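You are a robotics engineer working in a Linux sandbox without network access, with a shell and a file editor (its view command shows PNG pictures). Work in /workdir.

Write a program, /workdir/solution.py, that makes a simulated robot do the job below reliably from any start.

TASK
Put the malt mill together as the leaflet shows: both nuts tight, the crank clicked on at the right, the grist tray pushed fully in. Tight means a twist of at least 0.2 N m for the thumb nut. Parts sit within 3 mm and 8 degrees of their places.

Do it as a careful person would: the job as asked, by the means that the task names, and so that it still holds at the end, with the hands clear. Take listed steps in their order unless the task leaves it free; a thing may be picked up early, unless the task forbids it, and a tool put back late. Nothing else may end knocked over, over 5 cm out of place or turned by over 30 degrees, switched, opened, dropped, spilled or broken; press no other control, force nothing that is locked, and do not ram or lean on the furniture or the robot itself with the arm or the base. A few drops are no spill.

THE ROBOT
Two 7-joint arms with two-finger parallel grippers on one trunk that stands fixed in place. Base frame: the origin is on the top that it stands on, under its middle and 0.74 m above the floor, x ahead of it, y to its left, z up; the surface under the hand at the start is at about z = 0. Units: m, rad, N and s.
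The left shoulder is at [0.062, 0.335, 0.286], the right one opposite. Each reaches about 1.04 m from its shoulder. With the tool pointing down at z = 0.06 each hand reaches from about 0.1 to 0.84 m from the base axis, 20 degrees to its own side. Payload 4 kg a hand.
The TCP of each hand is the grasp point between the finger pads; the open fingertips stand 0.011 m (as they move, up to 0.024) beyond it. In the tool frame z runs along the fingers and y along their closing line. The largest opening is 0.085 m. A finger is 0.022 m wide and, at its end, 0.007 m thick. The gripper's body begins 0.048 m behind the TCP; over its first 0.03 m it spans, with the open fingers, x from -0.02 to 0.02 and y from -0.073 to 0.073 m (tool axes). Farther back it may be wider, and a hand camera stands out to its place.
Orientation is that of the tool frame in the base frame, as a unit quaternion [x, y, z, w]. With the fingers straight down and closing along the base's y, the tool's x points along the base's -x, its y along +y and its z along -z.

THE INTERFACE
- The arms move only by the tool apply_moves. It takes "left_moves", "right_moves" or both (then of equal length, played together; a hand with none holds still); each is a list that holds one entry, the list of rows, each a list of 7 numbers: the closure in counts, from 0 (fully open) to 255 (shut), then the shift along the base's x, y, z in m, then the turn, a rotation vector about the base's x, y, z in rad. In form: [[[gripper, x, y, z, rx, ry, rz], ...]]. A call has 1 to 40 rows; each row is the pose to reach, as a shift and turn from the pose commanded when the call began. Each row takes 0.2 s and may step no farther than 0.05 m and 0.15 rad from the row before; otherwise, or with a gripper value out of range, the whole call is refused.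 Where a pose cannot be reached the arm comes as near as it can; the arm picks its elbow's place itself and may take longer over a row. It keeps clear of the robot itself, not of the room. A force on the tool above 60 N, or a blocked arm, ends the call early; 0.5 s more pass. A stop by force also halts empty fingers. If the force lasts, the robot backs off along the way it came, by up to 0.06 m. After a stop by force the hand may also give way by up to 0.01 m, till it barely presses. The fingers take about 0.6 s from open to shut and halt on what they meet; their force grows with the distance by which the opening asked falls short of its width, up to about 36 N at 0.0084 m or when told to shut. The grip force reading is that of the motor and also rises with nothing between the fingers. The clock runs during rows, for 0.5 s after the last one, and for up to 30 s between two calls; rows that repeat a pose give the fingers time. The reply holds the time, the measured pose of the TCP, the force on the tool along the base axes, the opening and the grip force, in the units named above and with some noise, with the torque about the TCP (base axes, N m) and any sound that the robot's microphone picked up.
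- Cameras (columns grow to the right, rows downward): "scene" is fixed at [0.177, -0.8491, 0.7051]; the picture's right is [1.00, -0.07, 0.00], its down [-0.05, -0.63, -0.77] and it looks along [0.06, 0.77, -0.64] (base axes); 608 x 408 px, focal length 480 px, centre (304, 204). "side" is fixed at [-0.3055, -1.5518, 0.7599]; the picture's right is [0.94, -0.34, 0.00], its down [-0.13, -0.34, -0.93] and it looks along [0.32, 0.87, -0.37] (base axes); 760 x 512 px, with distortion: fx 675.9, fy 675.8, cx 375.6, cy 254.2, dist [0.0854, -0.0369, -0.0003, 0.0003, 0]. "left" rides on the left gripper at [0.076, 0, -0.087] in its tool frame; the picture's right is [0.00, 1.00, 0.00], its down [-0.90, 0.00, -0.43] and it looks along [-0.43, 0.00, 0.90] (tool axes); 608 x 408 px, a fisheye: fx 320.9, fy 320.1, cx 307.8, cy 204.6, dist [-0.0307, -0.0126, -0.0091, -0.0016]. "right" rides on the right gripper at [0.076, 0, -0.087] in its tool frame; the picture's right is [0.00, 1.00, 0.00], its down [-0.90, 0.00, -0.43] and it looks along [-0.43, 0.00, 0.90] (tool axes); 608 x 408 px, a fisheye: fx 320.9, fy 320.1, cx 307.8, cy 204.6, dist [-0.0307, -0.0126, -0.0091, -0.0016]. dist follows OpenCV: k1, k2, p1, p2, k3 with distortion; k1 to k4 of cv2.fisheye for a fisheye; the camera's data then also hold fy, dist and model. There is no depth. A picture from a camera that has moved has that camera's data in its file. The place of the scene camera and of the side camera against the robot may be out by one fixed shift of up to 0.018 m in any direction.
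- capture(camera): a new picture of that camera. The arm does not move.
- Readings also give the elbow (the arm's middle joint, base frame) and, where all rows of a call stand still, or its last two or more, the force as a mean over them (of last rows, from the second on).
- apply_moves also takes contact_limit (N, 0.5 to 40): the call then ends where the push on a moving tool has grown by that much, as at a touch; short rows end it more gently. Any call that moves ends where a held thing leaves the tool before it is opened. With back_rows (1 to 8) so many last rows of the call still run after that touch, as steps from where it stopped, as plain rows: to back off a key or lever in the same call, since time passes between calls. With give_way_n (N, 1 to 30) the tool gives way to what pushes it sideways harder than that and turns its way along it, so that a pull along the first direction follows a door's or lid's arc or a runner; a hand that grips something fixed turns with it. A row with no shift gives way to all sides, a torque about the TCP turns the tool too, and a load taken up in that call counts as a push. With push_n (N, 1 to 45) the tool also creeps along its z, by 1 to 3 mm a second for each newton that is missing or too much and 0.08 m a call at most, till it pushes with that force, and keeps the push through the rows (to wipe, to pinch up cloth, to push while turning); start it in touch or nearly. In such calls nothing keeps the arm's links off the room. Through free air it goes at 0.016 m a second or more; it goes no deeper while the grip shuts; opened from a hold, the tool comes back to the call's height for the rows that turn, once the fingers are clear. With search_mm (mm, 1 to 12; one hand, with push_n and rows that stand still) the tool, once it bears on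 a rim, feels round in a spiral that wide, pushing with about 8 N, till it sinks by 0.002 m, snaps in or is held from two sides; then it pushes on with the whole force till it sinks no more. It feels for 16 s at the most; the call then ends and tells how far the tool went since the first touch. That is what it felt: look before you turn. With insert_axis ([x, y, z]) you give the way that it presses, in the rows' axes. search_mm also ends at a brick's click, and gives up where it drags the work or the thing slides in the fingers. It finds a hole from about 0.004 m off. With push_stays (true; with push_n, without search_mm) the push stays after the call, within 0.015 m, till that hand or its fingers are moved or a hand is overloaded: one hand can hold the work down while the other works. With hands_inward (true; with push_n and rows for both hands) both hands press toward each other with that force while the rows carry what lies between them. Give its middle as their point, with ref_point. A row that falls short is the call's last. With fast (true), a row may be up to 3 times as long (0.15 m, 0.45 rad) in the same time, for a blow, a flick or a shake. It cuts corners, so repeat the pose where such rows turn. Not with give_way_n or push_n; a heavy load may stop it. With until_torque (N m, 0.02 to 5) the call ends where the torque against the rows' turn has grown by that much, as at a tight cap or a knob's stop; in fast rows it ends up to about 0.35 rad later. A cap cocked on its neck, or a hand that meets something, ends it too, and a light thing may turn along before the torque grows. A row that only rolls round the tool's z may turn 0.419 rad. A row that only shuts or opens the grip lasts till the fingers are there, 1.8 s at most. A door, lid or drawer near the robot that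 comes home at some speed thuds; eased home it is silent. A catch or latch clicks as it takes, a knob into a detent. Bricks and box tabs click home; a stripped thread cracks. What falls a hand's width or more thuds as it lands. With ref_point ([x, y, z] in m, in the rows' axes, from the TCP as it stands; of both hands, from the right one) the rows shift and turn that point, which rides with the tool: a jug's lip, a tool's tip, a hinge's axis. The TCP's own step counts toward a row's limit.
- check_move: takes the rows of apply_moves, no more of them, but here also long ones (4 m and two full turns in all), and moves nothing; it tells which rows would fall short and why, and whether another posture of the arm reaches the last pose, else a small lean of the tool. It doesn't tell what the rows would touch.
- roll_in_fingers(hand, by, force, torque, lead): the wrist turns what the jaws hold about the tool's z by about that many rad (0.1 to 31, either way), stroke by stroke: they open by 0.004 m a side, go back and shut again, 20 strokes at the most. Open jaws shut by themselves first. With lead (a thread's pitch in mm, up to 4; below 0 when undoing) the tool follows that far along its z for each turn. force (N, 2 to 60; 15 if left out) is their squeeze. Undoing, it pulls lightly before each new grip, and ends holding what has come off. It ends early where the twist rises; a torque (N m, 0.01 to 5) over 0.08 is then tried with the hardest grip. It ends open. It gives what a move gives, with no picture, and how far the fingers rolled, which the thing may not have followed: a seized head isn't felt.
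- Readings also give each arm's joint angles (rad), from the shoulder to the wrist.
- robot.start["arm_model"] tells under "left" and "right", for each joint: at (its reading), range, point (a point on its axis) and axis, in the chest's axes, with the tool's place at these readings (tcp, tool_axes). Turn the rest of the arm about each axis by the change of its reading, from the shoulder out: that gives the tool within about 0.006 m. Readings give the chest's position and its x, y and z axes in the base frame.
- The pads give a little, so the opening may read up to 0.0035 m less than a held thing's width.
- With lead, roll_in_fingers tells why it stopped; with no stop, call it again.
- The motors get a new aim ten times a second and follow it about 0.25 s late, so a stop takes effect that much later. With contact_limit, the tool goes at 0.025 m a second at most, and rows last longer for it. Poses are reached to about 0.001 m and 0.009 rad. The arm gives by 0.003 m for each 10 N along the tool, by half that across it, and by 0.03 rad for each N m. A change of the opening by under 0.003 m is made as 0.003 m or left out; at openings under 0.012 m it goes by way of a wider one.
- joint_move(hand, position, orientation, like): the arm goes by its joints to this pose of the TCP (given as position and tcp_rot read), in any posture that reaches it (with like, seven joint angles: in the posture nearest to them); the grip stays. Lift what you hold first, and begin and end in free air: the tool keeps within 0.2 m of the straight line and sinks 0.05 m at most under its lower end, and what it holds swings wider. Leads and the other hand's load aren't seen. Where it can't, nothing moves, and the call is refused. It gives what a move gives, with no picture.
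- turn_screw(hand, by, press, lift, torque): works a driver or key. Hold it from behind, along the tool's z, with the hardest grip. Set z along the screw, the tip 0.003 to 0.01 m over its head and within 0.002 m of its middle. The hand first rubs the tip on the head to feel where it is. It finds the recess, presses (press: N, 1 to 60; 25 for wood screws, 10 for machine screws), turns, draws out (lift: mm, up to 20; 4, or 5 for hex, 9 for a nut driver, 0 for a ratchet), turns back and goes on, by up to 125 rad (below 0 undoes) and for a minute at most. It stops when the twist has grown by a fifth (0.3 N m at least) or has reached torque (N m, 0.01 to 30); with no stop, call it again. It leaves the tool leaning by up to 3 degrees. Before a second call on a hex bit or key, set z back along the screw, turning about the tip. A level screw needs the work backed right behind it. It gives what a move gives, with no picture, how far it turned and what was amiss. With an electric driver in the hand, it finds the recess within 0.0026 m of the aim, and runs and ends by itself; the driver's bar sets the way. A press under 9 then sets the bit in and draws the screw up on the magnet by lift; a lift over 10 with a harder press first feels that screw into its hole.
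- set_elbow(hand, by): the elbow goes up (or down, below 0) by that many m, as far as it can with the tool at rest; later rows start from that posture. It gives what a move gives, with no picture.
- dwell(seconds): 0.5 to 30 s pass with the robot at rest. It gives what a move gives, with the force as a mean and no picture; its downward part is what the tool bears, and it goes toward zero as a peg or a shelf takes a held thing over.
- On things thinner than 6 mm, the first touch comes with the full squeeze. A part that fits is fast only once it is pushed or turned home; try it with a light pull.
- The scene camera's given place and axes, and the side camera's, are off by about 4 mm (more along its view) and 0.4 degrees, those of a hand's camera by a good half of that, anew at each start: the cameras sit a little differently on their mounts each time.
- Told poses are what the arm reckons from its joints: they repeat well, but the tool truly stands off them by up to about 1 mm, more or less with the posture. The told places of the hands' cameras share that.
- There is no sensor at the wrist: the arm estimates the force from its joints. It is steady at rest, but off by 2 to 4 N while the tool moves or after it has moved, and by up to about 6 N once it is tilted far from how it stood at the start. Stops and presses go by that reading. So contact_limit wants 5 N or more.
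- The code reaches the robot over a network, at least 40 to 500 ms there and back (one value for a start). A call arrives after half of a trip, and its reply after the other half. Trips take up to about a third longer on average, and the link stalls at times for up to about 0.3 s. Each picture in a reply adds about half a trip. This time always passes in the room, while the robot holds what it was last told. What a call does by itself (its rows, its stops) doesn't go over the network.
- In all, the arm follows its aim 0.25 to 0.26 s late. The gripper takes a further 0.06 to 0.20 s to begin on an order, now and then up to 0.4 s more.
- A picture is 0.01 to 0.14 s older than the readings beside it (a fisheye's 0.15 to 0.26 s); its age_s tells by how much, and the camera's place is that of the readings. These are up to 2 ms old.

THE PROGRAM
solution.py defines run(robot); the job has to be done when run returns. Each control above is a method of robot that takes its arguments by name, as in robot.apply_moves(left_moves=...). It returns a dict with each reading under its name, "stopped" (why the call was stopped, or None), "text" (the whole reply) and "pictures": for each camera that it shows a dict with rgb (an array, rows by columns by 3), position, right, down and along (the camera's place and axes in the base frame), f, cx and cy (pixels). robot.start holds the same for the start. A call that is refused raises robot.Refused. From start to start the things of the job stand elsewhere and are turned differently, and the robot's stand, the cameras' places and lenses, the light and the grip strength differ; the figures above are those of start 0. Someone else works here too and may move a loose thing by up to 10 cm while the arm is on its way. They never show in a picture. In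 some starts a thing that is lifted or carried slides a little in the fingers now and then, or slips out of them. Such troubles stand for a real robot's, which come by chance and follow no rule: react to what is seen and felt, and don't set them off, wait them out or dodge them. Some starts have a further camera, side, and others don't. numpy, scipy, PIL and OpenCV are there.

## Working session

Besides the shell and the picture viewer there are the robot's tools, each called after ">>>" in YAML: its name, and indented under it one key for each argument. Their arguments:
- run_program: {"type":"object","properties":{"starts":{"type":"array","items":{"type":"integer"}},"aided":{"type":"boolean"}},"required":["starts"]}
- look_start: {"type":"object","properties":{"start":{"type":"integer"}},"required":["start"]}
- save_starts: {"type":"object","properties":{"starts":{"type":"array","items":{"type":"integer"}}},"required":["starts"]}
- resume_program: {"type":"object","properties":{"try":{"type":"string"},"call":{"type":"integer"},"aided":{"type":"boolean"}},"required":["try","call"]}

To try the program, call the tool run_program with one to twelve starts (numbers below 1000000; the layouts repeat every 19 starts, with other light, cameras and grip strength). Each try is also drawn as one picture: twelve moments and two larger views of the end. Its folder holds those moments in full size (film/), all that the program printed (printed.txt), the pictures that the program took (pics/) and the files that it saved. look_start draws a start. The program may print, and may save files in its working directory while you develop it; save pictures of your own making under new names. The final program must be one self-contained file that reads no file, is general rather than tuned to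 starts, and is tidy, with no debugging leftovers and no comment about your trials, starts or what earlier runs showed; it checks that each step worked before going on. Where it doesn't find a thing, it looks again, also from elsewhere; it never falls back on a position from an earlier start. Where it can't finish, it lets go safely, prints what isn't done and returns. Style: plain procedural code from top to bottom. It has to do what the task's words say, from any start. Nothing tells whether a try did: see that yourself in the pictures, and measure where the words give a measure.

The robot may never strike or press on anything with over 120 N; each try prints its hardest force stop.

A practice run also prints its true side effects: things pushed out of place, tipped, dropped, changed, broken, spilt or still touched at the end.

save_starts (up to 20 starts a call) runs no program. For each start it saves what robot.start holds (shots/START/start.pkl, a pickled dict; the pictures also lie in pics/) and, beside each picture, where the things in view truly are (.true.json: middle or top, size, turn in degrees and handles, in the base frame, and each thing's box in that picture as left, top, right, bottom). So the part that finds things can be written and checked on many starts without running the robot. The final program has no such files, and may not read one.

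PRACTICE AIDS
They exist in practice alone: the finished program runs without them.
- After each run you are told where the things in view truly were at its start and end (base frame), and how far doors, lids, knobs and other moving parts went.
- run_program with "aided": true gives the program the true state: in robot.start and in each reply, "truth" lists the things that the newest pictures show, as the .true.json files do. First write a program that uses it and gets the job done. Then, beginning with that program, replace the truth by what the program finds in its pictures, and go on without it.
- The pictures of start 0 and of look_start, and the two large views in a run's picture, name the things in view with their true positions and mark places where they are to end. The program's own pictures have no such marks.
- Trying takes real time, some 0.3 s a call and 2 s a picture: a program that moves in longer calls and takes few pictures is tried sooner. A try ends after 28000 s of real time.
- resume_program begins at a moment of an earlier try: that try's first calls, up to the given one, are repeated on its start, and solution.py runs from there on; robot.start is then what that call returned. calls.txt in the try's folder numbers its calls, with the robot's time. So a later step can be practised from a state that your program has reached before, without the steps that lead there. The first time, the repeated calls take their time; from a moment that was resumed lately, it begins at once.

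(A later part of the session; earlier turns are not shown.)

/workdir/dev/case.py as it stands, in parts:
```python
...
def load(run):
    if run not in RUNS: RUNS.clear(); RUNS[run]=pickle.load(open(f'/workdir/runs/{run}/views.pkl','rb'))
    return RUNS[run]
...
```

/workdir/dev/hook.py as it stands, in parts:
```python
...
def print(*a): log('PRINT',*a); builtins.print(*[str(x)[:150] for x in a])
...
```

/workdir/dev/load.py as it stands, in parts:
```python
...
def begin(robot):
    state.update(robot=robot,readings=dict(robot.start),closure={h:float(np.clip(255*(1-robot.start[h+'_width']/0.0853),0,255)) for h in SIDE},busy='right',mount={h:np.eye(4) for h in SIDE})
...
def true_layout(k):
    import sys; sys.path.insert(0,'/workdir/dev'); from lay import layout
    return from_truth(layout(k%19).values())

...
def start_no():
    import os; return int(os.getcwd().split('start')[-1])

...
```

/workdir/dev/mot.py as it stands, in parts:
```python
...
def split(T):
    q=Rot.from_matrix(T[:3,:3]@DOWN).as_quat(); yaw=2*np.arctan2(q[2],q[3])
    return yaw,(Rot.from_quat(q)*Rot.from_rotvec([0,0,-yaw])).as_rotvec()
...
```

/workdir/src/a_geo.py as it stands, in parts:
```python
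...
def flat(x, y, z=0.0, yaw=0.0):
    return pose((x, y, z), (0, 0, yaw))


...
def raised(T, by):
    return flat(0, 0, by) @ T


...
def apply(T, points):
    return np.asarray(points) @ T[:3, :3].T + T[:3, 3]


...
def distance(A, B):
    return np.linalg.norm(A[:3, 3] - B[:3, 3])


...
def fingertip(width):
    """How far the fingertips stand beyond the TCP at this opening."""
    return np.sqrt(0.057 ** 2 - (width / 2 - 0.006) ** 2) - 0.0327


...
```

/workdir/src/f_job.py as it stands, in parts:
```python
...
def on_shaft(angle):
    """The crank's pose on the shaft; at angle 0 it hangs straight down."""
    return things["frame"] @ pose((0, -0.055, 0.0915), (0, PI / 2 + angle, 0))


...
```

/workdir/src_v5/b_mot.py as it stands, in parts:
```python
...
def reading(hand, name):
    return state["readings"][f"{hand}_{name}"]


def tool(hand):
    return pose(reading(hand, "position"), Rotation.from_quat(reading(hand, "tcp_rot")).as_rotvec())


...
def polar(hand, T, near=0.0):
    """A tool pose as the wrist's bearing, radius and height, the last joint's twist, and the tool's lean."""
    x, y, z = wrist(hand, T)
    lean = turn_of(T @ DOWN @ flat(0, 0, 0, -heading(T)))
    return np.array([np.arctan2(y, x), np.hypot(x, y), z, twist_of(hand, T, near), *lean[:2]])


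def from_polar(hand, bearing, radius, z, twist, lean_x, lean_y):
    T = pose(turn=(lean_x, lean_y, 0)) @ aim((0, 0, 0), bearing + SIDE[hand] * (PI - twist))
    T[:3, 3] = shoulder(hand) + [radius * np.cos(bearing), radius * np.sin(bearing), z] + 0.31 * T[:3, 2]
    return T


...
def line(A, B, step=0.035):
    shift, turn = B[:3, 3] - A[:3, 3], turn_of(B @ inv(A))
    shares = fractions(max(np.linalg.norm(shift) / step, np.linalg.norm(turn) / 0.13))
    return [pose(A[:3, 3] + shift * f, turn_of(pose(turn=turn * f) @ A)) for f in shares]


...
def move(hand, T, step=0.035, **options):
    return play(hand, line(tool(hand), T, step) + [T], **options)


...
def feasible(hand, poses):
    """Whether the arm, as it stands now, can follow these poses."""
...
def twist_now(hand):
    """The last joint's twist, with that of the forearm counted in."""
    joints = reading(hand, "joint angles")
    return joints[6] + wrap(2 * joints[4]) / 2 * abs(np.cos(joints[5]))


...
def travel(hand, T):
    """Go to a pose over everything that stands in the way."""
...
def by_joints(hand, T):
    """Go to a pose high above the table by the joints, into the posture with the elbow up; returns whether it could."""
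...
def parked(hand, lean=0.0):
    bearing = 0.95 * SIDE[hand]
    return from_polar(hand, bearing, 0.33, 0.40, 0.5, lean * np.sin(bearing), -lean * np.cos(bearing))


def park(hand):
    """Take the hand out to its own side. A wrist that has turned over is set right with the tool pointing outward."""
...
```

>>> run_program:
  starts: [179,178,181]
  aided: true

```text
start 179: the program ran to its end; ended at 95 s after 40 calls; force stops 0; side effects: none; picture: runs/037_start179/film.png
truly, at the start (base frame, m): fluted roller middle [0.346, -0.241, 0.023], turned 180.0 degrees; crush plate middle [0.165, -0.11, 0.032], turned -90.0 degrees; bearing cap middle [0.131, 0.016, 0.006], turned 71.0 degrees; bearing cap middle [0.263, -0.11, 0.006], turned 95.0 degrees; hopper middle [0.285, 0.32, 0.042], turned -179.0 degrees; finger guard middle [0.315, 0.213, 0.014], turned 175.0 degrees; grist tray middle [0.281, -0.366, 0.02], turned -92.0 degrees; thumb nut middle [0.191, 0.164, 0.007], turned 42.0 degrees; thumb nut middle [0.16, 0.078, 0.007], turned -142.0 degrees; crank middle [0.245, -0.218, 0.011], turned -21.0 degrees; leaflet middle [0.514, 0.001, 0.133], turned -91.0 degrees; drilled pipe middle [0.292, -0.444, 0.017], turned -90.0 degrees; drilled pipe middle [0.292, -0.494, 0.017], turned -90.0 degrees
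truly, at the end (base frame, m): fluted roller middle [0.346, -0.241, 0.023], turned 180.0 degrees; crush plate middle [0.165, -0.11, 0.032], turned -90.0 degrees; bearing cap middle [0.131, 0.016, 0.006], turned 71.0 degrees; bearing cap middle [0.263, -0.11, 0.006], turned 95.0 degrees; hopper middle [0.285, 0.32, 0.042], turned -179.0 degrees; finger guard middle [0.315, 0.213, 0.014], turned 175.0 degrees; grist tray middle [0.281, -0.366, 0.02], turned -92.0 degrees; thumb nut middle [0.191, 0.164, 0.007], turned 42.0 degrees; thumb nut middle [0.16, 0.078, 0.007], turned -142.0 degrees; crank middle [0.245, -0.218, 0.011], turned -21.0 degrees; leaflet middle [0.514, 0.001, 0.133], turned -91.0 degrees; drilled pipe middle [0.292, -0.444, 0.017], turned -90.0 degrees; stop end middle [0.17, -0.445, 0.019], turned -90.0 degrees; drilled pipe middle [0.292, -0.544, 0.017], turned -90.0 degrees; stop end middle [0.17, -0.545, 0.019], turned -90.0 degrees; drilled pipe middle [0.292, -0.494, 0.017], turned -90.0 degrees
right lookout 0.25 0.279
  0.55 feasible True [np.float64(0.236), np.float64(0.245)]
   short 0.7 [ 0.07  0.66 -0.34  2.52 -2.12  0.36  0.22] []
  0.3 feasible True [np.float64(0.265), np.float64(0.284)]
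   short 0.8 [ 0.09  0.63 -0.66  2.39 -2.02 -0.13 -0.15] []
left lookout 0.28 0.695
  0.55 feasible True [np.float64(0.679), np.float64(0.631)]
   short 0.9 [ 1.11  1.07 -0.18  1.1   0.33  1.51  0.22] []
  0.3 feasible True [np.float64(0.613), np.float64(0.565)]
   short 0.9 [ 1.02  0.9  -0.22  1.41  0.31  1.16  0.22] []

start 178: the program ran to its end; ended at 89 s after 38 calls; force stops 0; side effects: none; picture: runs/037_start178/film.png
truly, at the start (base frame, m): fluted roller middle [0.396, -0.241, 0.023], turned 180.0 degrees; crush plate middle [0.215, -0.11, 0.032], turned -90.0 degrees; bearing cap middle [0.161, 0.303, 0.006], turned -96.0 degrees; bearing cap middle [0.271, 0.142, 0.006], turned -166.0 degrees; hopper middle [0.491, 0.362, 0.042], turned -39.0 degrees; finger guard middle [0.159, 0.027, 0.014], turned -111.0 degrees; grist tray middle [0.174, -0.34, 0.02], turned -175.0 degrees; thumb nut middle [0.415, 0.131, 0.007], turned 142.0 degrees; thumb nut middle [0.339, 0.145, 0.007], turned -142.0 degrees; crank middle [0.313, -0.105, 0.011], turned 36.0 degrees; leaflet middle [0.578, 0.016, 0.133], turned -89.0 degrees; drilled pipe middle [0.342, -0.444, 0.017], turned -90.0 degrees
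truly, at the end (base frame, m): fluted roller middle [0.396, -0.241, 0.023], turned 180.0 degrees; crush plate middle [0.215, -0.11, 0.032], turned -90.0 degrees; bearing cap middle [0.161, 0.303, 0.006], turned -96.0 degrees; bearing cap middle [0.271, 0.142, 0.006], turned -166.0 degrees; hopper middle [0.491, 0.362, 0.042], turned -39.0 degrees; finger guard middle [0.159, 0.027, 0.014], turned -111.0 degrees; grist tray middle [0.174, -0.34, 0.02], turned -175.0 degrees; thumb nut middle [0.415, 0.131, 0.007], turned 142.0 degrees; thumb nut middle [0.339, 0.145, 0.007], turned -142.0 degrees; crank middle [0.313, -0.105, 0.011], turned 36.0 degrees; leaflet middle [0.578, 0.016, 0.133], turned -89.0 degrees; drilled pipe middle [0.342, -0.444, 0.017], turned -90.0 degrees; stop end middle [0.22, -0.445, 0.019], turned -90.0 degrees; stop end middle [0.22, -0.545, 0.019], turned -90.0 degrees; drilled pipe middle [0.342, -0.544, 0.017], turned -90.0 degrees; stop end middle [0.22, -0.495, 0.019], turned -90.0 degrees
right lookout 0 0.322
  0.55 feasible True [np.float64(0.285), np.float64(0.292)]
   short 0.1 [ 0.2   0.64 -0.1   2.37 -1.62  0.47 -0.25] []
  0.3 feasible True [np.float64(0.309), np.float64(0.326)]
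   short 1.0 [ 0.51  0.55  0.01  2.27 -1.    0.32 -1.12] []
left lookout 0.43 0.713
  0.55 feasible True [np.float64(0.697), np.float64(0.651)]
   short 0.5 [ 1.09  1.11 -0.08  1.    0.3   1.55  0.35] []
  0.3 feasible True [np.float64(0.633), np.float64(0.587)]
   short 0.8 [ 0.98  0.93 -0.16  1.31  0.29  1.19  0.33] []

start 181: the program ran to its end; ended at 62 s after 26 calls; force stops 0; side effects: none; picture: runs/037_start181/film.png
truly, at the start (base frame, m): fluted roller middle [0.396, -0.341, 0.023], turned 180.0 degrees; crush plate middle [0.215, -0.21, 0.032], turned -90.0 degrees; bearing cap middle [0.234, 0.322, 0.006], turned -8.0 degrees; bearing cap middle [0.284, -0.031, 0.006], turned 163.0 degrees; hopper middle [0.362, 0.167, 0.042], turned -106.0 degrees; finger guard middle [0.187, 0.09, 0.014], turned -93.0 degrees; grist tray middle [0.525, -0.379, 0.02], turned 172.0 degrees; thumb nut middle [0.403, 0.023, 0.007], turned 149.0 degrees; thumb nut middle [0.207, -0.079, 0.007], turned -155.0 degrees; crank middle [0.286, -0.314, 0.011], turned -39.0 degrees; leaflet middle [0.563, -0.045, 0.133], turned -95.0 degrees; drilled pipe middle [0.342, -0.544, 0.017], turned -90.0 degrees
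truly, at the end (base frame, m): fluted roller middle [0.396, -0.341, 0.023], turned 180.0 degrees; crush plate middle [0.215, -0.21, 0.032], turned -90.0 degrees; bearing cap middle [0.234, 0.322, 0.006], turned -8.0 degrees; bearing cap middle [0.284, -0.031, 0.006], turned 163.0 degrees; hopper middle [0.362, 0.167, 0.042], turned -106.0 degrees; finger guard middle [0.187, 0.09, 0.014], turned -93.0 degrees; grist tray middle [0.525, -0.379, 0.02], turned 172.0 degrees; thumb nut middle [0.403, 0.023, 0.007], turned 149.0 degrees; thumb nut middle [0.207, -0.079, 0.007], turned -155.0 degrees; crank middle [0.286, -0.314, 0.011], turned -39.0 degrees; stop end middle [0.22, -0.595, 0.019], turned -90.0 degrees; stop end middle [0.22, -0.645, 0.019], turned -90.0 degrees; stop end middle [0.22, -0.545, 0.019], turned -90.0 degrees; drilled pipe middle [0.342, -0.594, 0.017], turned -90.0 degrees; drilled pipe middle [0.342, -0.644, 0.017], turned -90.0 degrees; drilled pipe middle [0.342, -0.544, 0.017], turned -90.0 degrees
right lookout 0 0.327
  0.55 feasible True [np.float64(0.291), np.float64(0.281)]
   short 0.7 [-0.04  0.63  0.05  2.4  -1.34  0.59 -0.18] []
  0.3 feasible True [np.float64(0.29), np.float64(0.291)]
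   short 0.7 [ 0.22  0.52  0.06  2.38 -1.06  0.38 -0.71] []
left lookout inf 0.804
no way
```

```bash
cd /workdir; cat > solution.py <<'E'
exec(open('/workdir/dev/load.py').read())
def run(robot):
    things.clear(); things['trunk']=np.eye(4); things.update(true_layout(start_no()))
    begin(robot); state.update(load=None,busy=None)
    for hand in SIDE:
        bearing, radius, _, twist = polar(hand, tool(hand), twist_now(hand))[:4]
        move(hand, from_polar(hand, bearing, min(radius, 0.36), 0.42, twist, 0, 0))
    def round_handle(angle,p): return aim(apply(on_shaft(angle), (0.06, -0.045, 0.0)), PI / 2, p) @ flat(0, 0, 0.005 - fingertip(0.022))
    def say(tag,B): print(tag,'short',round(distance(tool(hand),B)/MM,1),state['readings']['t'],np.round(reading(hand,'joint angles'),2),[l[:300] for l in state['readings']['text'].split('\n') if not l.startswith(('left','right','chest','t:','truth'))])
    before=flat(0,-0.05,0.02); lookout=raised(before@round_handle(0,0.55),0.1)
    park('left'); hand='right'
    for p in (0.55,0.35):
        by_joints(hand,raised(parked(hand),0.02)); move(hand,parked(hand)); travel(hand,lookout); say('lookout',lookout)
        A,B=before@round_handle(0.15,p),round_handle(0.15,p)
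        move(hand,A); say('before',A); print(feasible(hand,line(A,B)))
        for _ in range(2): move(hand,B,0.005,contact_limit=10); say('at',B)
        move(hand,A); move(hand,lookout); travel(hand,parked(hand))
E
```

```text
(no output)
```

>>> run_program:
  starts: [179]
  aided: true

```text
start 179: the program ran to its end; ended at 66 s after 27 calls; force stops 0; side effects: none; picture: runs/038_start179/film.png
truly, at the start (base frame, m): fluted roller middle [0.346, -0.241, 0.023], turned 180.0 degrees; crush plate middle [0.165, -0.11, 0.032], turned -90.0 degrees; bearing cap middle [0.131, 0.016, 0.006], turned 71.0 degrees; bearing cap middle [0.263, -0.11, 0.006], turned 95.0 degrees; hopper middle [0.285, 0.32, 0.042], turned -179.0 degrees; finger guard middle [0.315, 0.213, 0.014], turned 175.0 degrees; grist tray middle [0.281, -0.366, 0.02], turned -92.0 degrees; thumb nut middle [0.191, 0.164, 0.007], turned 42.0 degrees; thumb nut middle [0.16, 0.078, 0.007], turned -142.0 degrees; crank middle [0.245, -0.218, 0.011], turned -21.0 degrees; leaflet middle [0.514, 0.001, 0.133], turned -91.0 degrees; drilled pipe middle [0.292, -0.444, 0.017], turned -90.0 degrees; drilled pipe middle [0.292, -0.494, 0.017], turned -90.0 degrees
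truly, at the end (base frame, m): fluted roller middle [0.346, -0.241, 0.023], turned 180.0 degrees; crush plate middle [0.165, -0.11, 0.032], turned -90.0 degrees; bearing cap middle [0.131, 0.016, 0.006], turned 71.0 degrees; bearing cap middle [0.263, -0.11, 0.006], turned 95.0 degrees; hopper middle [0.285, 0.32, 0.042], turned -179.0 degrees; finger guard middle [0.315, 0.213, 0.014], turned 175.0 degrees; grist tray middle [0.281, -0.366, 0.02], turned -92.0 degrees; thumb nut middle [0.191, 0.164, 0.007], turned 42.0 degrees; thumb nut middle [0.16, 0.078, 0.007], turned -142.0 degrees; crank middle [0.245, -0.218, 0.011], turned -21.0 degrees; drilled pipe middle [0.292, -0.544, 0.017], turned -90.0 degrees; stop end middle [0.17, -0.545, 0.019], turned -90.0 degrees; drilled pipe middle [0.292, -0.494, 0.017], turned -90.0 degrees; stop end middle [0.17, -0.495, 0.019], turned -90.0 degrees; four-way tee middle [0.331, -0.72, 0.022], turned -90.0 degrees; drilled pipe middle [0.292, -0.444, 0.017], turned -90.0 degrees
lookout short 1.0 28.8 [-0.4   0.23 -0.59  2.4  -0.79  0.6  -1.06] []
before short 1.4 31.5 [-0.53  0.78 -0.92  2.53 -0.86 -0.07 -0.89] []
False
at short 1.5 35.3 [-0.48  1.35 -1.44  2.51 -1.3  -0.83 -0.6 ] []
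at short 0.8 36.3 [-0.48  1.35 -1.44  2.51 -1.28 -0.83 -0.6 ] []
lookout short 0.8 50.9 [-0.9   0.68 -1.49  2.39 -2.67 -0.44  0.7 ] []
before short 0.9 52.6 [-0.21  0.57 -0.76  2.47 -2.45 -0.1   0.45] []
True
at short 1.1 56.1 [ 0.15  0.6  -0.52  2.43 -2.48  0.02  0.34] []
at short 0.9 57.0 [ 0.15  0.59 -0.52  2.43 -2.48  0.01  0.34] []
```

```bash
cd /workdir; ls; wc -l src/*.py; cat dev/ed.py; cat dev/hook.py
```

```text
__pycache__
dev
log.txt
pics
runs
shots
solution.py
src
src_v1
src_v2
src_v3
src_v4
src_v5
start0
  231 src/a_geo.py
  244 src/b_mot.py
  271 src/c_vis.py
  169 src/d_plan.py
  270 src/e_find.py
  378 src/f_job.py
 1563 total
def sub(f,a,b):
    f='/workdir/src/'+f if '/' not in f else f
    s=open(f).read(); assert s.count(a)==1,(f,a,s.count(a)); open(f,'w').write(s.replace(a,b))
def subdef(f,name,new):
    import re
    f='/workdir/src/'+f
    s=open(f).read(); m=re.search(rf'^def {name}\(.*?(?=^\S|\Z)',s,re.S|re.M) if 0 else None
    i=s.index(f'\ndef {name}(')+1; lines=s[i:].split('\n'); n=1
    while n<len(lines) and (not lines[n] or lines[n][0]==' '): n+=1
    while not lines[n-1]: n-=1
    open(f,'w').write(s[:i]+new.strip('\n')+'\n'+'\n'.join(lines[n:]))
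# development wrapper: logs calls, fits and truth into log.txt, and keeps the views
exec(open('/workdir/dev/load.py').read())
import traceback,builtins,copy,os
LOG=open('log.txt','w'); VIEWS=[]; SNAP={}; NCALL=[0]; TRUTH={}; T0=time.time(); LIMIT=3000
class TimeUp(BaseException): pass
def log(*a): builtins.print(*a,file=LOG,flush=True)
def print(*a): log('PRINT',*a); builtins.print(*[str(x)[:150] for x in a])
def mm(v): return '('+','.join(f'{x/MM:.1f}' for x in v)+')'
def m0(v): return '('+','.join(f'{x/MM:.0f}' for x in v)+')'
def dg(v): return '('+','.join(f'{np.degrees(x):.1f}' for x in v)+')'
def middle_of(name,T): b=shape(kind_of(name)); return apply(T,(b['low']+b['high'])/2)
class Proxy:
    def __init__(s,r): s.r=r
    def __getattr__(s,k): return getattr(s.r,k)
    def capture(s,camera):
        r=s.r.capture(camera=camera)
        for t in r.get('truth',[]): TRUTH[t['name'],tuple(t['centre'])]=t
        return r
_call=call
def call(control,**a):
    if time.time()-T0>LIMIT: raise TimeUp
    r=_call(control,**a); NCALL[0]+=1
    h=a.get('hand') or ('left' if 'left_moves' in a else 'right')
    if r['stopped'] or 'heard' in r or control=='roll_in_fingers' or 'contact_limit' in a or 'push_n' in a:
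        ex={k:v for k,v in r.items() if not k.startswith(('left','right','chest','text','truth','pictures','stop','arm_model')) and k!='t'}
        log(f"    {control[:5]} t{r['t']} {h[0]} p{mm(r[h+'_position'])} F{r[h+'_force']} w{r[h+'_width']/MM:.1f} q{np.round(r[h+'_joint angles'],1)}",ex,'touch' if 'force on the tool changed' in (r['stopped'] or '') else (r['stopped'] or '')[:150])
        if 'search_mm' in a: log('      ',[l for l in r['text'].split('\n') if not l.startswith(('left','right','chest','t:'))])
    return r
_look=look
def look(hand):
    v=_look(hand); v['id']=len(VIEWS); v['t']=state['readings']['t']; v['fits']=[]; v['things']=dict(things); v['mount']=dict(state['mount'])
    VIEWS.append({**{k:x for k,x in v.items() if k not in('image','fresh')},'rgb':cv2.imencode('.png',v['rgb'])[1]})
    return v
_fit=fit; QUIET=[0]
def fit(name,views,T,spread,slack=0,axes=None):
    U,b=_fit(name,views,T,spread,slack,axes)
    if not QUIET[0]:
        A=pose(T[:3,3]) if axes is None else axes
        d=A[:3,:3].T@(U[:3,3]-T[:3,3]); r=A[:3,:3].T@turn_of(U@inv(T))
        log(f"    fit {name} v{[v['id'] for v in views]} b{b:.2f} d{mm(d)} r{dg(r)} at{mm(U[:3,3])}")
        for v in views: v['fits'].append((name,T,U,b))
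    return U,b
CASES=[]
def _quiet(f):
    def g(*a,**k):
        QUIET[0]+=1; n=len(VIEWS); old=dict(things); t0=time.process_time()
        try: r=f(*a,**k)
        finally: QUIET[0]-=1
        if f.__name__=='in_hand':
            T=things[a[0]]; U=r[1]; A=a[1]['tool']; a[1]['fits'].append((a[0],T,U,r[0]))
            log(f"    fit {a[0]} v[{a[1]['id']}] m{r[0]:.2f} d{mm(A[:3,:3].T@(U@inv(T)@A-A)[:3,3])} r{dg(A[:3,:3].T@turn_of(U@inv(T)))} at{mm(U[:3,3])}")
        if f.__name__=='find_parts': log('  parts',{n:mm(T[:2,3]) for n,T in things.items()})
        if f.__name__=='look_again' and any(things.get(n) is not old[n] for n in old): log('    moved',[(n,m0(old[n][:3,3]),n in things and m0(things[n][:3,3])) for n in old if things.get(n) is not old[n]])
        if f.__name__=='suspects': log('    suspects',[v['id'] for v in a[1]],[m0(p[0]) for p in r])
        if f.__name__=='closely':
            log('    closely',list(range(n,len(VIEWS))),m0(a[3]),round(r[0],2),r[1] is not None and (m0(middle_of(a[0],r[1])),tilt(r[1])),f'cpu {time.process_time()-t0:.0f}')
            [v['fits'].append((a[0],r[1],r[1],r[0])) for v in VIEWS[n:] if r[1] is not None]
            CASES.append(dict(name=a[0],far=[v['id'] for v in a[1]],close=list(range(n,len(VIEWS))),last=a[2],place=a[3:],result=r,truth=truths(a[0])))
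        return r
    return g
def truths(name): return [(t['centre'],t['yaw'],t['tilt']) for t in TRUTH.values() if kind_of(name) in t['name']]
def tilt(T): return round(np.degrees(np.arccos(np.clip(T[2,2],-1,1))))
for _n in ('in_hand','find_parts','find_frame','find_leaflet','suspects','closely','look_again'): globals()[_n]=_quiet(globals()[_n])
_find_again=find_again
def find_again(name):
    TRUTH.clear()
    try: _find_again(name)
    finally: log('    truth',truths(name))
_choose=choose; _feasible=feasible; NF=[0]
def feasible(*a): NF[0]+=1; return _feasible(*a)
def choose(name,goals,off,*a):
    t0=time.process_time(); n=NF[0]; r=_choose(name,goals,off,*a)
    log(f'  choose {name} of {len(goals)} cpu {time.process_time()-t0:.1f} checks {NF[0]-n}',r and (r[0],'lean',180-tilt(things[name]@r[1]['tool']),180-tilt(r[2]@r[1]['tool']),'to',mm(r[2][:3,3]),tilt(r[2])))
    return r
def _trace(f):
    def g(*a,**k):
        log(f"{'' if f.__name__=='persist' else '  '}{f.__name__} t{state['readings']['t']}",*[getattr(x,'__name__',x) for x in a if isinstance(x,str) or callable(x)],*[f"cost {x['cost']:.1f} w{x['width']/MM:.0f}" for x in a if isinstance(x,dict)])
        if f.__name__ in('persist','take'): SNAP[state['readings']['t'],len(SNAP)]=(getattr(a[0],'__name__','take'),a[f.__name__=='persist'],dict(things),copy.deepcopy({k:v for k,v in state.items() if k not in('robot','readings','overview')}))
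        try: r=f(*a,**k)
        except Exception as e:
            if f.__name__=='persist' or not isinstance(e,Stuck): log('EXC',repr(e),'' if isinstance(e,Stuck) else traceback.format_exc()[-700:])
            raise
        if f.__name__=='calibrate': log('    ',round(r,2),mm(things['frame'][:3,3]),mm(state['mount'][a[0]][:3,3]))
        if f.__name__=='pick': log('    width',reading(a[1],'width'),'grip',reading(a[1],'grip_force'))
        return r
    g.__name__=f.__name__
    return g
for _n in ('persist','take','pick','bring','release','set_down','check_seat','free_hand','find_again','calibrate','drag','put_aside'): globals()[_n]=_trace(globals()[_n])
_run=run
def run(robot):
    try: _run(Proxy(robot))
    except TimeUp: print('time is up')
    finally:
        log('END t',state['readings']['t'],'real',round(time.time()-T0),state['readings'].get('stops so far'))
        pickle.dump((VIEWS,SNAP,CASES),open('views.pkl','wb'))
```

```bash
cd /workdir; cat src/f_job.py
```

```text
# ---------------------------------------------------------------- taking and putting

IN_HAND = [1.5 * MM, 0.8 * MM, 1.5 * MM, 0.015, 0.05, 0.015]
SEATED = [2 * MM, 2 * MM, 1.5 * MM, 0.03, 0.03, 0.03]


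def push(hand, end, way, beyond=0.012, limit=10):
    """Go slowly to a pose and beyond it along a direction, till the tool meets something; returns how far short."""
    move(hand, flat(*way * beyond) @ end, 0.005, contact_limit=limit)
    return (end - tool(hand))[:3, 3] @ way


def frame_shift(view):
    """How this hand last saw the frame stand against its noted pose, which makes up for the arm's own small error."""
    T, backing = fit("frame", [view], things["frame"], [1.2 * MM, 1.2 * MM, 0.5 * MM, 0, 0, 0.004], 6)
    if backing > 0.3:
        state["shift"][view["hand"]] = T @ inv(things["frame"])
    return state["shift"][view["hand"]]


def pick(name, hand, way):
    """Look at a part from where the hand comes in, and lift it."""
    set_fingers(hand, OPEN)
    travel(hand, backed(things[name] @ way["tool"], 0.09))
    round_on_top = kind_of(name) == "nut" and abs(things[name][2, 2]) > 0.9
    T, backing = fit(name, [look(hand)], things[name], LYING[:5] + [0 if round_on_top else 0.08], 12)
    if backing < 0.55 * min(0.42, SURE.get(kind_of(name), 0.55)):
        raise Stuck("it is not where it was")
    things[name], grip = T, T @ way["tool"]
    set_fingers(hand, way["open"] * MM)
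    move(hand, backed(grip, 0.04))
    if push(hand, grip, grip[:3, 2], 0) > 3 * MM:
        raise Stuck("the fingers met something on their way down")
    set_fingers(hand, 0)
    if not max(way["width"] / 2, way["width"] - 4 * MM) < reading(hand, "width") < way["width"] + 3 * MM:
        raise Stuck("the fingers did not close on it as they should")
    missed = (inv(grip) @ tool(hand))[:3, 3] * [1, 0, 1]
    state["load"] = {**way, "name": name, "from": T, "tool": way["tool"] @ pose(missed)}
    move(hand, lifted(hand, tool(hand), state["load"]), 0.015)
    check_hold(hand)


def drag(name):
    """Press on a part with shut fingers, and draw it away from the things that hem it in."""
    def room_after(shift):
        return clearance(shape(kind_of(name)), flat(*shift) @ things[name], [name], 0.06)

    points = apply(things[name], shape(kind_of(name))["points"])
    top, least = points[points[:, 2] > points[:, 2].max() - 2 * MM].mean(0), min(0, room_after(0 * X)) - 2 * MM
    shifts = [apply(flat(0, 0, 0, yaw), 0.06 * X) for yaw in np.arange(16) * PI / 8]
    shifts = [shift for shift in shifts if all(room_after(shift * share) > least for share in np.linspace(0.1, 1, 7))]
    shifts.sort(key=lambda shift: np.linalg.norm(top + shift - 0.25 * X) - 3 * room_after(shift))
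    for shift, pitch, yaw, hand in product(shifts[:4], (0, 0.3, -0.3, 0.6, -0.6, 0.85), np.arange(8) * PI / 4, SIDE):
        T = aim(top + 8 * MM * abs(np.sin(pitch)) * Z, yaw, pitch) @ flat(0, 0, -fingertip(0))
        poses = [backed(raised(T, 0.012), 0.07), raised(T, 0.012), T, flat(*shift / 2) @ T, flat(*shift) @ T]
        if all(strain(hand, at) < 0.5 for at in poses) and hand_fits(poses + [backed(poses[1], 0.03)], 0, name):
            use(hand)
            set_fingers(hand, 0)
            way = clear_way(hand, poses[0])
            if way and feasible(hand, way + line(poses[0], T) + line(T, poses[-1])):
                travel(hand, poses[0])
                move(hand, poses[1])
                push(hand, T, -Z, 0.005)
                move(hand, raised(tool(hand), -1.2 * MM))
                move(hand, flat(*shift) @ tool(hand), 0.004, contact_limit=20)
                move(hand, backed(raised(tool(hand), 0.01), 0.06))
                return
    raise Stuck("no hand can take it")


def take(name, goals, off):
    """Pick a part up in a way that serves for one of the goals, after shifting or turning it over if need be.

    Returns the hand and the goal."""
    for count in range(7):
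        plan = choose(name, goals, off)
        if plan:
            pick(name, *plan[:2])
            return plan[0], plan[2]
        spots, up = free_spots(name), 0.03 * Z
        straighter = [spot for spot in spots if spot[0][2, 2] > things[name][2, 2] + 0.3]
        plan = (count % 2 == 0 and choose(name, spots, up, goals)
                or straighter and (choose(name, straighter, up) or choose(name, spots, up, straighter))
                or choose(name, spots, up))
        if plan:
            pick(name, *plan[:2])
            set_down(plan[0], plan[2])
        else:
            drag(name)
        if not plan or not any(np.allclose(plan[2][2], rest[2]) for rest in rests(name)):
            find_again(name)
    raise Stuck("no grasp serves for its seat")


def in_hand(name, view):
    """The merit and the pose of the load by this view; it may have slid down or swung between the fingers."""
    found, pinch = [], apply(inv(things[name]), view["tool"][:3, 3])
    for down, swing in product((0, 3, 6, 9), (0, 0.12, -0.12)):
        T = raised(view["tool"] @ pose(turn=swing * Y) @ inv(view["tool"]) @ things[name], -down * MM)
        T = fit(name, [view], T, IN_HAND, 10, view["tool"])[0]
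        slide = apply(T, pinch) - view["tool"][:3, 3]
        found.append((match(name, view, T) - abs(swing) - np.linalg.norm(slide * [15, 15, 4]), T))
    return best_first(found)[0]


def bring(hand, goal, off):
    """Carry the load to this shift off its goal, and line it up by sight; returns the tool's pose at the goal."""
    load, name = state["load"], state["load"]["name"]
    travel(hand, flat(*off) @ goal @ load["tool"])
    for _ in range(3):
        view = look(hand)
        merit, T = in_hand(name, view)
        if merit > 0.25:
            things[name], load["tool"] = T, inv(T) @ view["tool"]
        end = frame_shift(view) @ goal @ load["tool"]
        near = distance(tool(hand), flat(*off) @ end) < 3 * MM
        settle(hand, flat(*off) @ end)
        check_hold(hand)
        if near:
            break
    return end


def insert(hand, goal, off, beyond=0.012):
    """Lead the load to its goal from this shift off it; where it catches, feel for the way in, then look again."""
    way = -off / np.linalg.norm(off)
    for _ in range(3):
        end = bring(hand, goal, off)
        short = push(hand, end, way, beyond)
        check_hold(hand)
        if short > 2.5 * MM:
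            play(hand, [tool(hand)] * 2, search_mm=3, push_n=10, insert_axis=way.tolist())
            check_hold(hand)
        short = (end - tool(hand))[:3, 3] @ way
        if short < 2.5 * MM:
            return
        move(hand, flat(*off + way * short) @ tool(hand), 0.015)
    raise Stuck("it does not go in")


def release(hand, away=None):
    """Open the fingers as far as there is room, and draw them back by this shift or else along their own axis."""
    load, T = state["load"], tool(hand)
    things[load["name"]], state["load"] = T @ inv(load["tool"]), None
    poses, least = [backed(T, by) for by in (0, 0.02, 0.06)], round(load["width"] / MM) + 4
    fitting = (mm for mm in range(load["open"], least, -2) if hand_fits(poses, mm, load["name"]))
    set_fingers(hand, next(fitting, least) * MM)
    move(hand, backed(T, 0.07) if away is None else flat(*away) @ T, 0.02)


def set_down(hand, spot):
    name = state["load"]["name"]
    push(hand, bring(hand, spot, 0.03 * Z), -Z)
    release(hand)
    things[name] = spot


def sits(name, T, goal):
    return np.abs(bounds(name, T) - bounds(name, goal)).max() < 3 * MM


def check_seat(hand, name, goal):
    """Look at a part that was let go, and make sure that it sits on its seat."""
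    set_fingers(hand, OPEN)
    view = look(hand)
    things[name], backing = fit(name, [view], goal, SEATED, 8)
    if backing < 0.25 or not sits(name, things[name], frame_shift(view) @ goal):
        raise Stuck("it does not sit on its seat")
    things[name] = goal


# ---------------------------------------------------------------- the steps of the leaflet

# kind -> (its seats in the frame in mm, its turns there, the height from which it is lowered)
SEATS = {"roller": ([(0, 0, 91.5)], [0], 0.04), "plate": ([(21, 0, 68)], [0, PI], 0.045),
         "cap": ([(0, 40, 98), (0, -40, 98)], [0, PI], 0.042),
         "nut": ([(-21, 40, 116), (-21, -40, 116)], np.arange(8) * PI / 4, 0.024),
         "hopper": ([(21, 0, 110)], [0, PI], 0.028), "guard": ([(21, 0, 174)], [0, PI], 0.034)}


def lower_in(name):
    """Lower a part onto a free seat of its kind."""
    places, yaws, height = SEATS[kind_of(name)]
    twins = [T for other, T in things.items() if other != name and kind_of(other) == kind_of(name)]
    goals = [things["frame"] @ flat(*np.array(at) * MM, yaw) for at, yaw in product(places, yaws)]
    goals = [T for T in goals if all(distance(T, twin) > 0.015 for twin in twins)]
    if kind_of(name) == "cap":
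        goals += [T @ pose((0, 0, 11.9 * MM), PI * X) for T in goals if abs(things[name][2, 2]) < 0.5]
    if not any(sits(name, things[name], goal) for goal in goals):
        hand, goal = take(name, [(T, 0) for T in goals], height * Z)
        insert(hand, goal, height * Z)
        release(hand)
        check_seat(hand, name, goal)


def spin(hand, angle, sink=0.0):
    """Let the tool sink a little along its axis, then roll it clockwise about that axis."""
    axis = tool(hand)[:3, 2]
    call("apply_moves", **{f"{hand}_moves": [[[state["closure"][hand], *(axis * sink).tolist(), *(axis * a).tolist()]
                                              for a in np.linspace(0, angle, int(abs(angle) / 0.38) + 2)]]})


def tighten(name):
    """Run a nut down its stud with a light grip, turn on till its twist is felt, and give it a firm last twist."""
    hand, (x, y, z) = state["busy"], things[name][:3, 3]
    T = from_polar(hand, *polar(hand, aim((x, y, z + 3 * MM + fingertip(0.025))))[:3], 0, 0, 0)
    set_fingers(hand, OPEN)
    travel(hand, raised(T, 0.06))
    T[:2, 3] = fit(name, [look(hand)], things[name], [1.5 * MM, 1.5 * MM, 0, 0, 0, 0], 8)[0][:2, 3]
    set_fingers(hand, 0.035)
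    if push(hand, T, -Z, 0) > 3 * MM:
        raise Stuck("the fingers met something on their way down")
    spin(hand, -2.2)
    for _ in range(8):
        set_fingers(hand, 0.021)
        spin(hand, 4.4)
        set_fingers(hand, 0.035)
        spin(hand, -4.4, 0.7 * MM)
    for _ in range(5):
        stopped = call("roll_in_fingers", hand=hand, by=4.0, force=60, torque=0.25, lead=1.0)["stopped"]
        state["closure"][hand] = closure_for(0.038)
        if "twist" in (stopped or ""):
            break
        spin(hand, -2.2 - SIDE[hand] * reading(hand, "joint angles")[6])
    else:
        raise Stuck("it does not come tight")
    call("roll_in_fingers", hand=hand, by=1.0, force=60, torque=0.42, lead=1.0)
    move(hand, raised(tool(hand), 0.07), 0.02)
    check_seat(hand, name, things["frame"] @ flat(*(inv(things["frame"]) @ things[name])[:2, 3], 0.11))


def on_shaft(angle):
    """The crank's pose on the shaft; at angle 0 it hangs straight down."""
    return things["frame"] @ pose((0, -0.055, 0.0915), (0, PI / 2 + angle, 0))


def click_on(name):
    """Push the crank onto the roller's shaft till it clicks."""
    way = things["frame"][:3, 1]
    hand, goal = take(name, [(on_shaft(level + angle), abs(angle) / 2)
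                             for level, angle in product((PI / 2, -PI / 2), (0, 0.2, -0.2))], -0.032 * way)
    state["readings"].pop("heard", None)
    insert(hand, goal, -0.032 * way)
    for limit in (20, 26, 32):
        if "snap" not in state["readings"].get("heard", ""):
            push(hand, tool(hand), way, 0.04, limit)
    if "snap" not in state["readings"].get("heard", ""):
        move(hand, flat(*-0.035 * way) @ tool(hand), 0.005, contact_limit=20)
        raise Stuck("it does not click")
    release(hand, (0, -0.05, 0.01))


def let_hang(name):
    """Make sure that the crank is on the shaft, and ease its handle straight under it, as the leaflet shows it."""
    def round_handle(angle):
        return aim(apply(on_shaft(angle), (0.06, -0.045, 0)), PI / 2, 0.55) @ flat(0, 0, 0.005 - fingertip(0.022))

    hand, before, lead = "right", flat(0, -0.05, 0.02), 0.0
    lookout = raised(before @ round_handle(0), 0.1)
    use(hand)
    set_fingers(hand, OPEN)
    travel(hand, lookout)
    for allowed in (0.045, 0.045, 0.06, 0.06, 0.09, 0.13, PI):
        view = look(hand)
        T, backing = max((fit(name, [view], on_shaft(angle), [MM, 2 * MM, MM, 0, 0.1, 0], 6, on_shaft(0))
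                          for angle in np.linspace(-1.8, 1.8, 37)), key=lambda found: found[1])
        if backing < 0.2:
            raise Stuck("it is not seen on the shaft")
        things[name], angle = T, turn_of(inv(on_shaft(0)) @ T)[1]
        if abs(angle) < allowed:
            return
        lead = np.clip(lead - np.copysign(0.035, angle), -0.1, 0.1)
        set_fingers(hand, 0.045)
        move(hand, before @ round_handle(angle))
        move(hand, round_handle(angle), 0.005, contact_limit=10)
        set_fingers(hand, 0.022 if abs(angle) < 0.6 else 0.019)
        angles = angle + (lead - angle) * fractions(abs(lead - angle) / 0.08)
        play(hand, [round_handle(at) for at in (*angles, lead)], contact_limit=20)
        set_fingers(hand, 0.045)
        move(hand, before @ tool(hand), 0.02)
        set_fingers(hand, OPEN)
        move(hand, lookout)


def slide_in(name):
    """Set the tray into the frame's opening."""
    off = -0.072 * things["frame"][:3, 0]
    hand, goal = take(name, [(things["frame"] @ flat(-0.027, 0, 0.01), 0)], off)
    insert(hand, goal, off, 0)
    push(hand, tool(hand), -Z, 0.018)
    release(hand, (-0.03, 0, 0.04))


def push_home(name):
    """Push the tray in with shut fingers till it stops."""
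    hand, way = state["busy"], things["frame"][:3, 0]
    T = things["frame"] @ aim((-0.0795, 0, 0.016), 0, 0.2) @ flat(0, 0, -fingertip(0))
    set_fingers(hand, 0)
    travel(hand, flat(*-0.045 * way) @ T)
    short = push(hand, T, way, limit=12)
    move(hand, flat(-0.04, 0, 0.03) @ T, 0.02)
    check_seat(hand, name, things["frame"] @ flat(0.001, 0, 0.004))
    if short > 2 * MM:
        raise Stuck("it stopped short")


STEPS = [(lower_in, "roller"), (lower_in, "plate"), (lower_in, "cap 1"), (lower_in, "cap 2"),
         (lower_in, "nut 1"), (tighten, "nut 1"), (lower_in, "nut 2"), (tighten, "nut 2"),
         (lower_in, "hopper"), (lower_in, "guard"), (click_on, "crank"), (let_hang, "crank"),
         (slide_in, "tray"), (push_home, "tray")]


def put_aside(hand):
    """Set the load down on a free spot or where it came from; if the hand can get to neither, right under it."""
    load, name = state["load"], state["load"]["name"]
    for spot, _ in sorted(free_spots(name) + [(load["from"], 1)], key=lambda spot: spot[1]):
        put = spot @ load["tool"]
        if (strain(hand, put) < 1 and hand_fits([put, backed(put, 0.06)], round(load["width"] / MM) + 4, name)
                and clear_way(hand, raised(put, 0.03))):
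            return set_down(hand, spot)
    push(hand, tool(hand), -Z, bounds(name, things[name])[0, 2] + 0.01)
    release(hand)


def free_hand():
    """Put aside what the busy hand holds, or else open it and draw it back."""
    hand = state["busy"]
    if state["load"]:
        put_aside(hand)
    else:
        set_fingers(hand, min(OPEN, reading(hand, "width") + 0.01))
        if room(hand, tool(hand)) < 0.02:
            move(hand, backed(tool(hand), 0.05), 0.02)


def persist(step, name):
    """Do a step; where it goes wrong, free the hand, look for the part if it is still loose, and begin again."""
    for attempt in range(14):
        try:
            if attempt:
                free_hand()
            if attempt > 1 or abs(reading(state["busy"], "joint angles")[4]) > 1.8:
                park(state["busy"])
            if name not in things or (attempt and step in (lower_in, click_on, slide_in)):
                find_again(name)
            return step(name)
        except (Stuck, state["robot"].Refused) as trouble:
            print(f"{name}: {trouble}")
    raise Stuck(f"the {name} could not be put on")


def clear_hands():
    """Let go of everything, and take both hands out to the sides."""
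    for action, *arguments in ((free_hand,), (park, "left"), (park, "right")):
        try:
            action(*arguments)
        except (Stuck, state["robot"].Refused) as trouble:
            print(trouble)


def run(robot):
    things.clear()
    things["trunk"] = np.eye(4)
    state.update(robot=robot, readings=dict(robot.start), busy="right", load=None,
                 mount={hand: np.eye(4) for hand in SIDE}, shift={hand: np.eye(4) for hand in SIDE},
                 closure={hand: closure_for(robot.start[f"{hand}_width"]) for hand in SIDE})
    steps = list(STEPS)
    try:
        survey()
        while steps:
            persist(*steps[0])
            steps.pop(0)
        print("The mill is put together.")
    except (Stuck, robot.Refused) as trouble:
        print(f"Not done ({trouble}):", ", ".join(dict.fromkeys(name for _, name in steps)))
    clear_hands()
```

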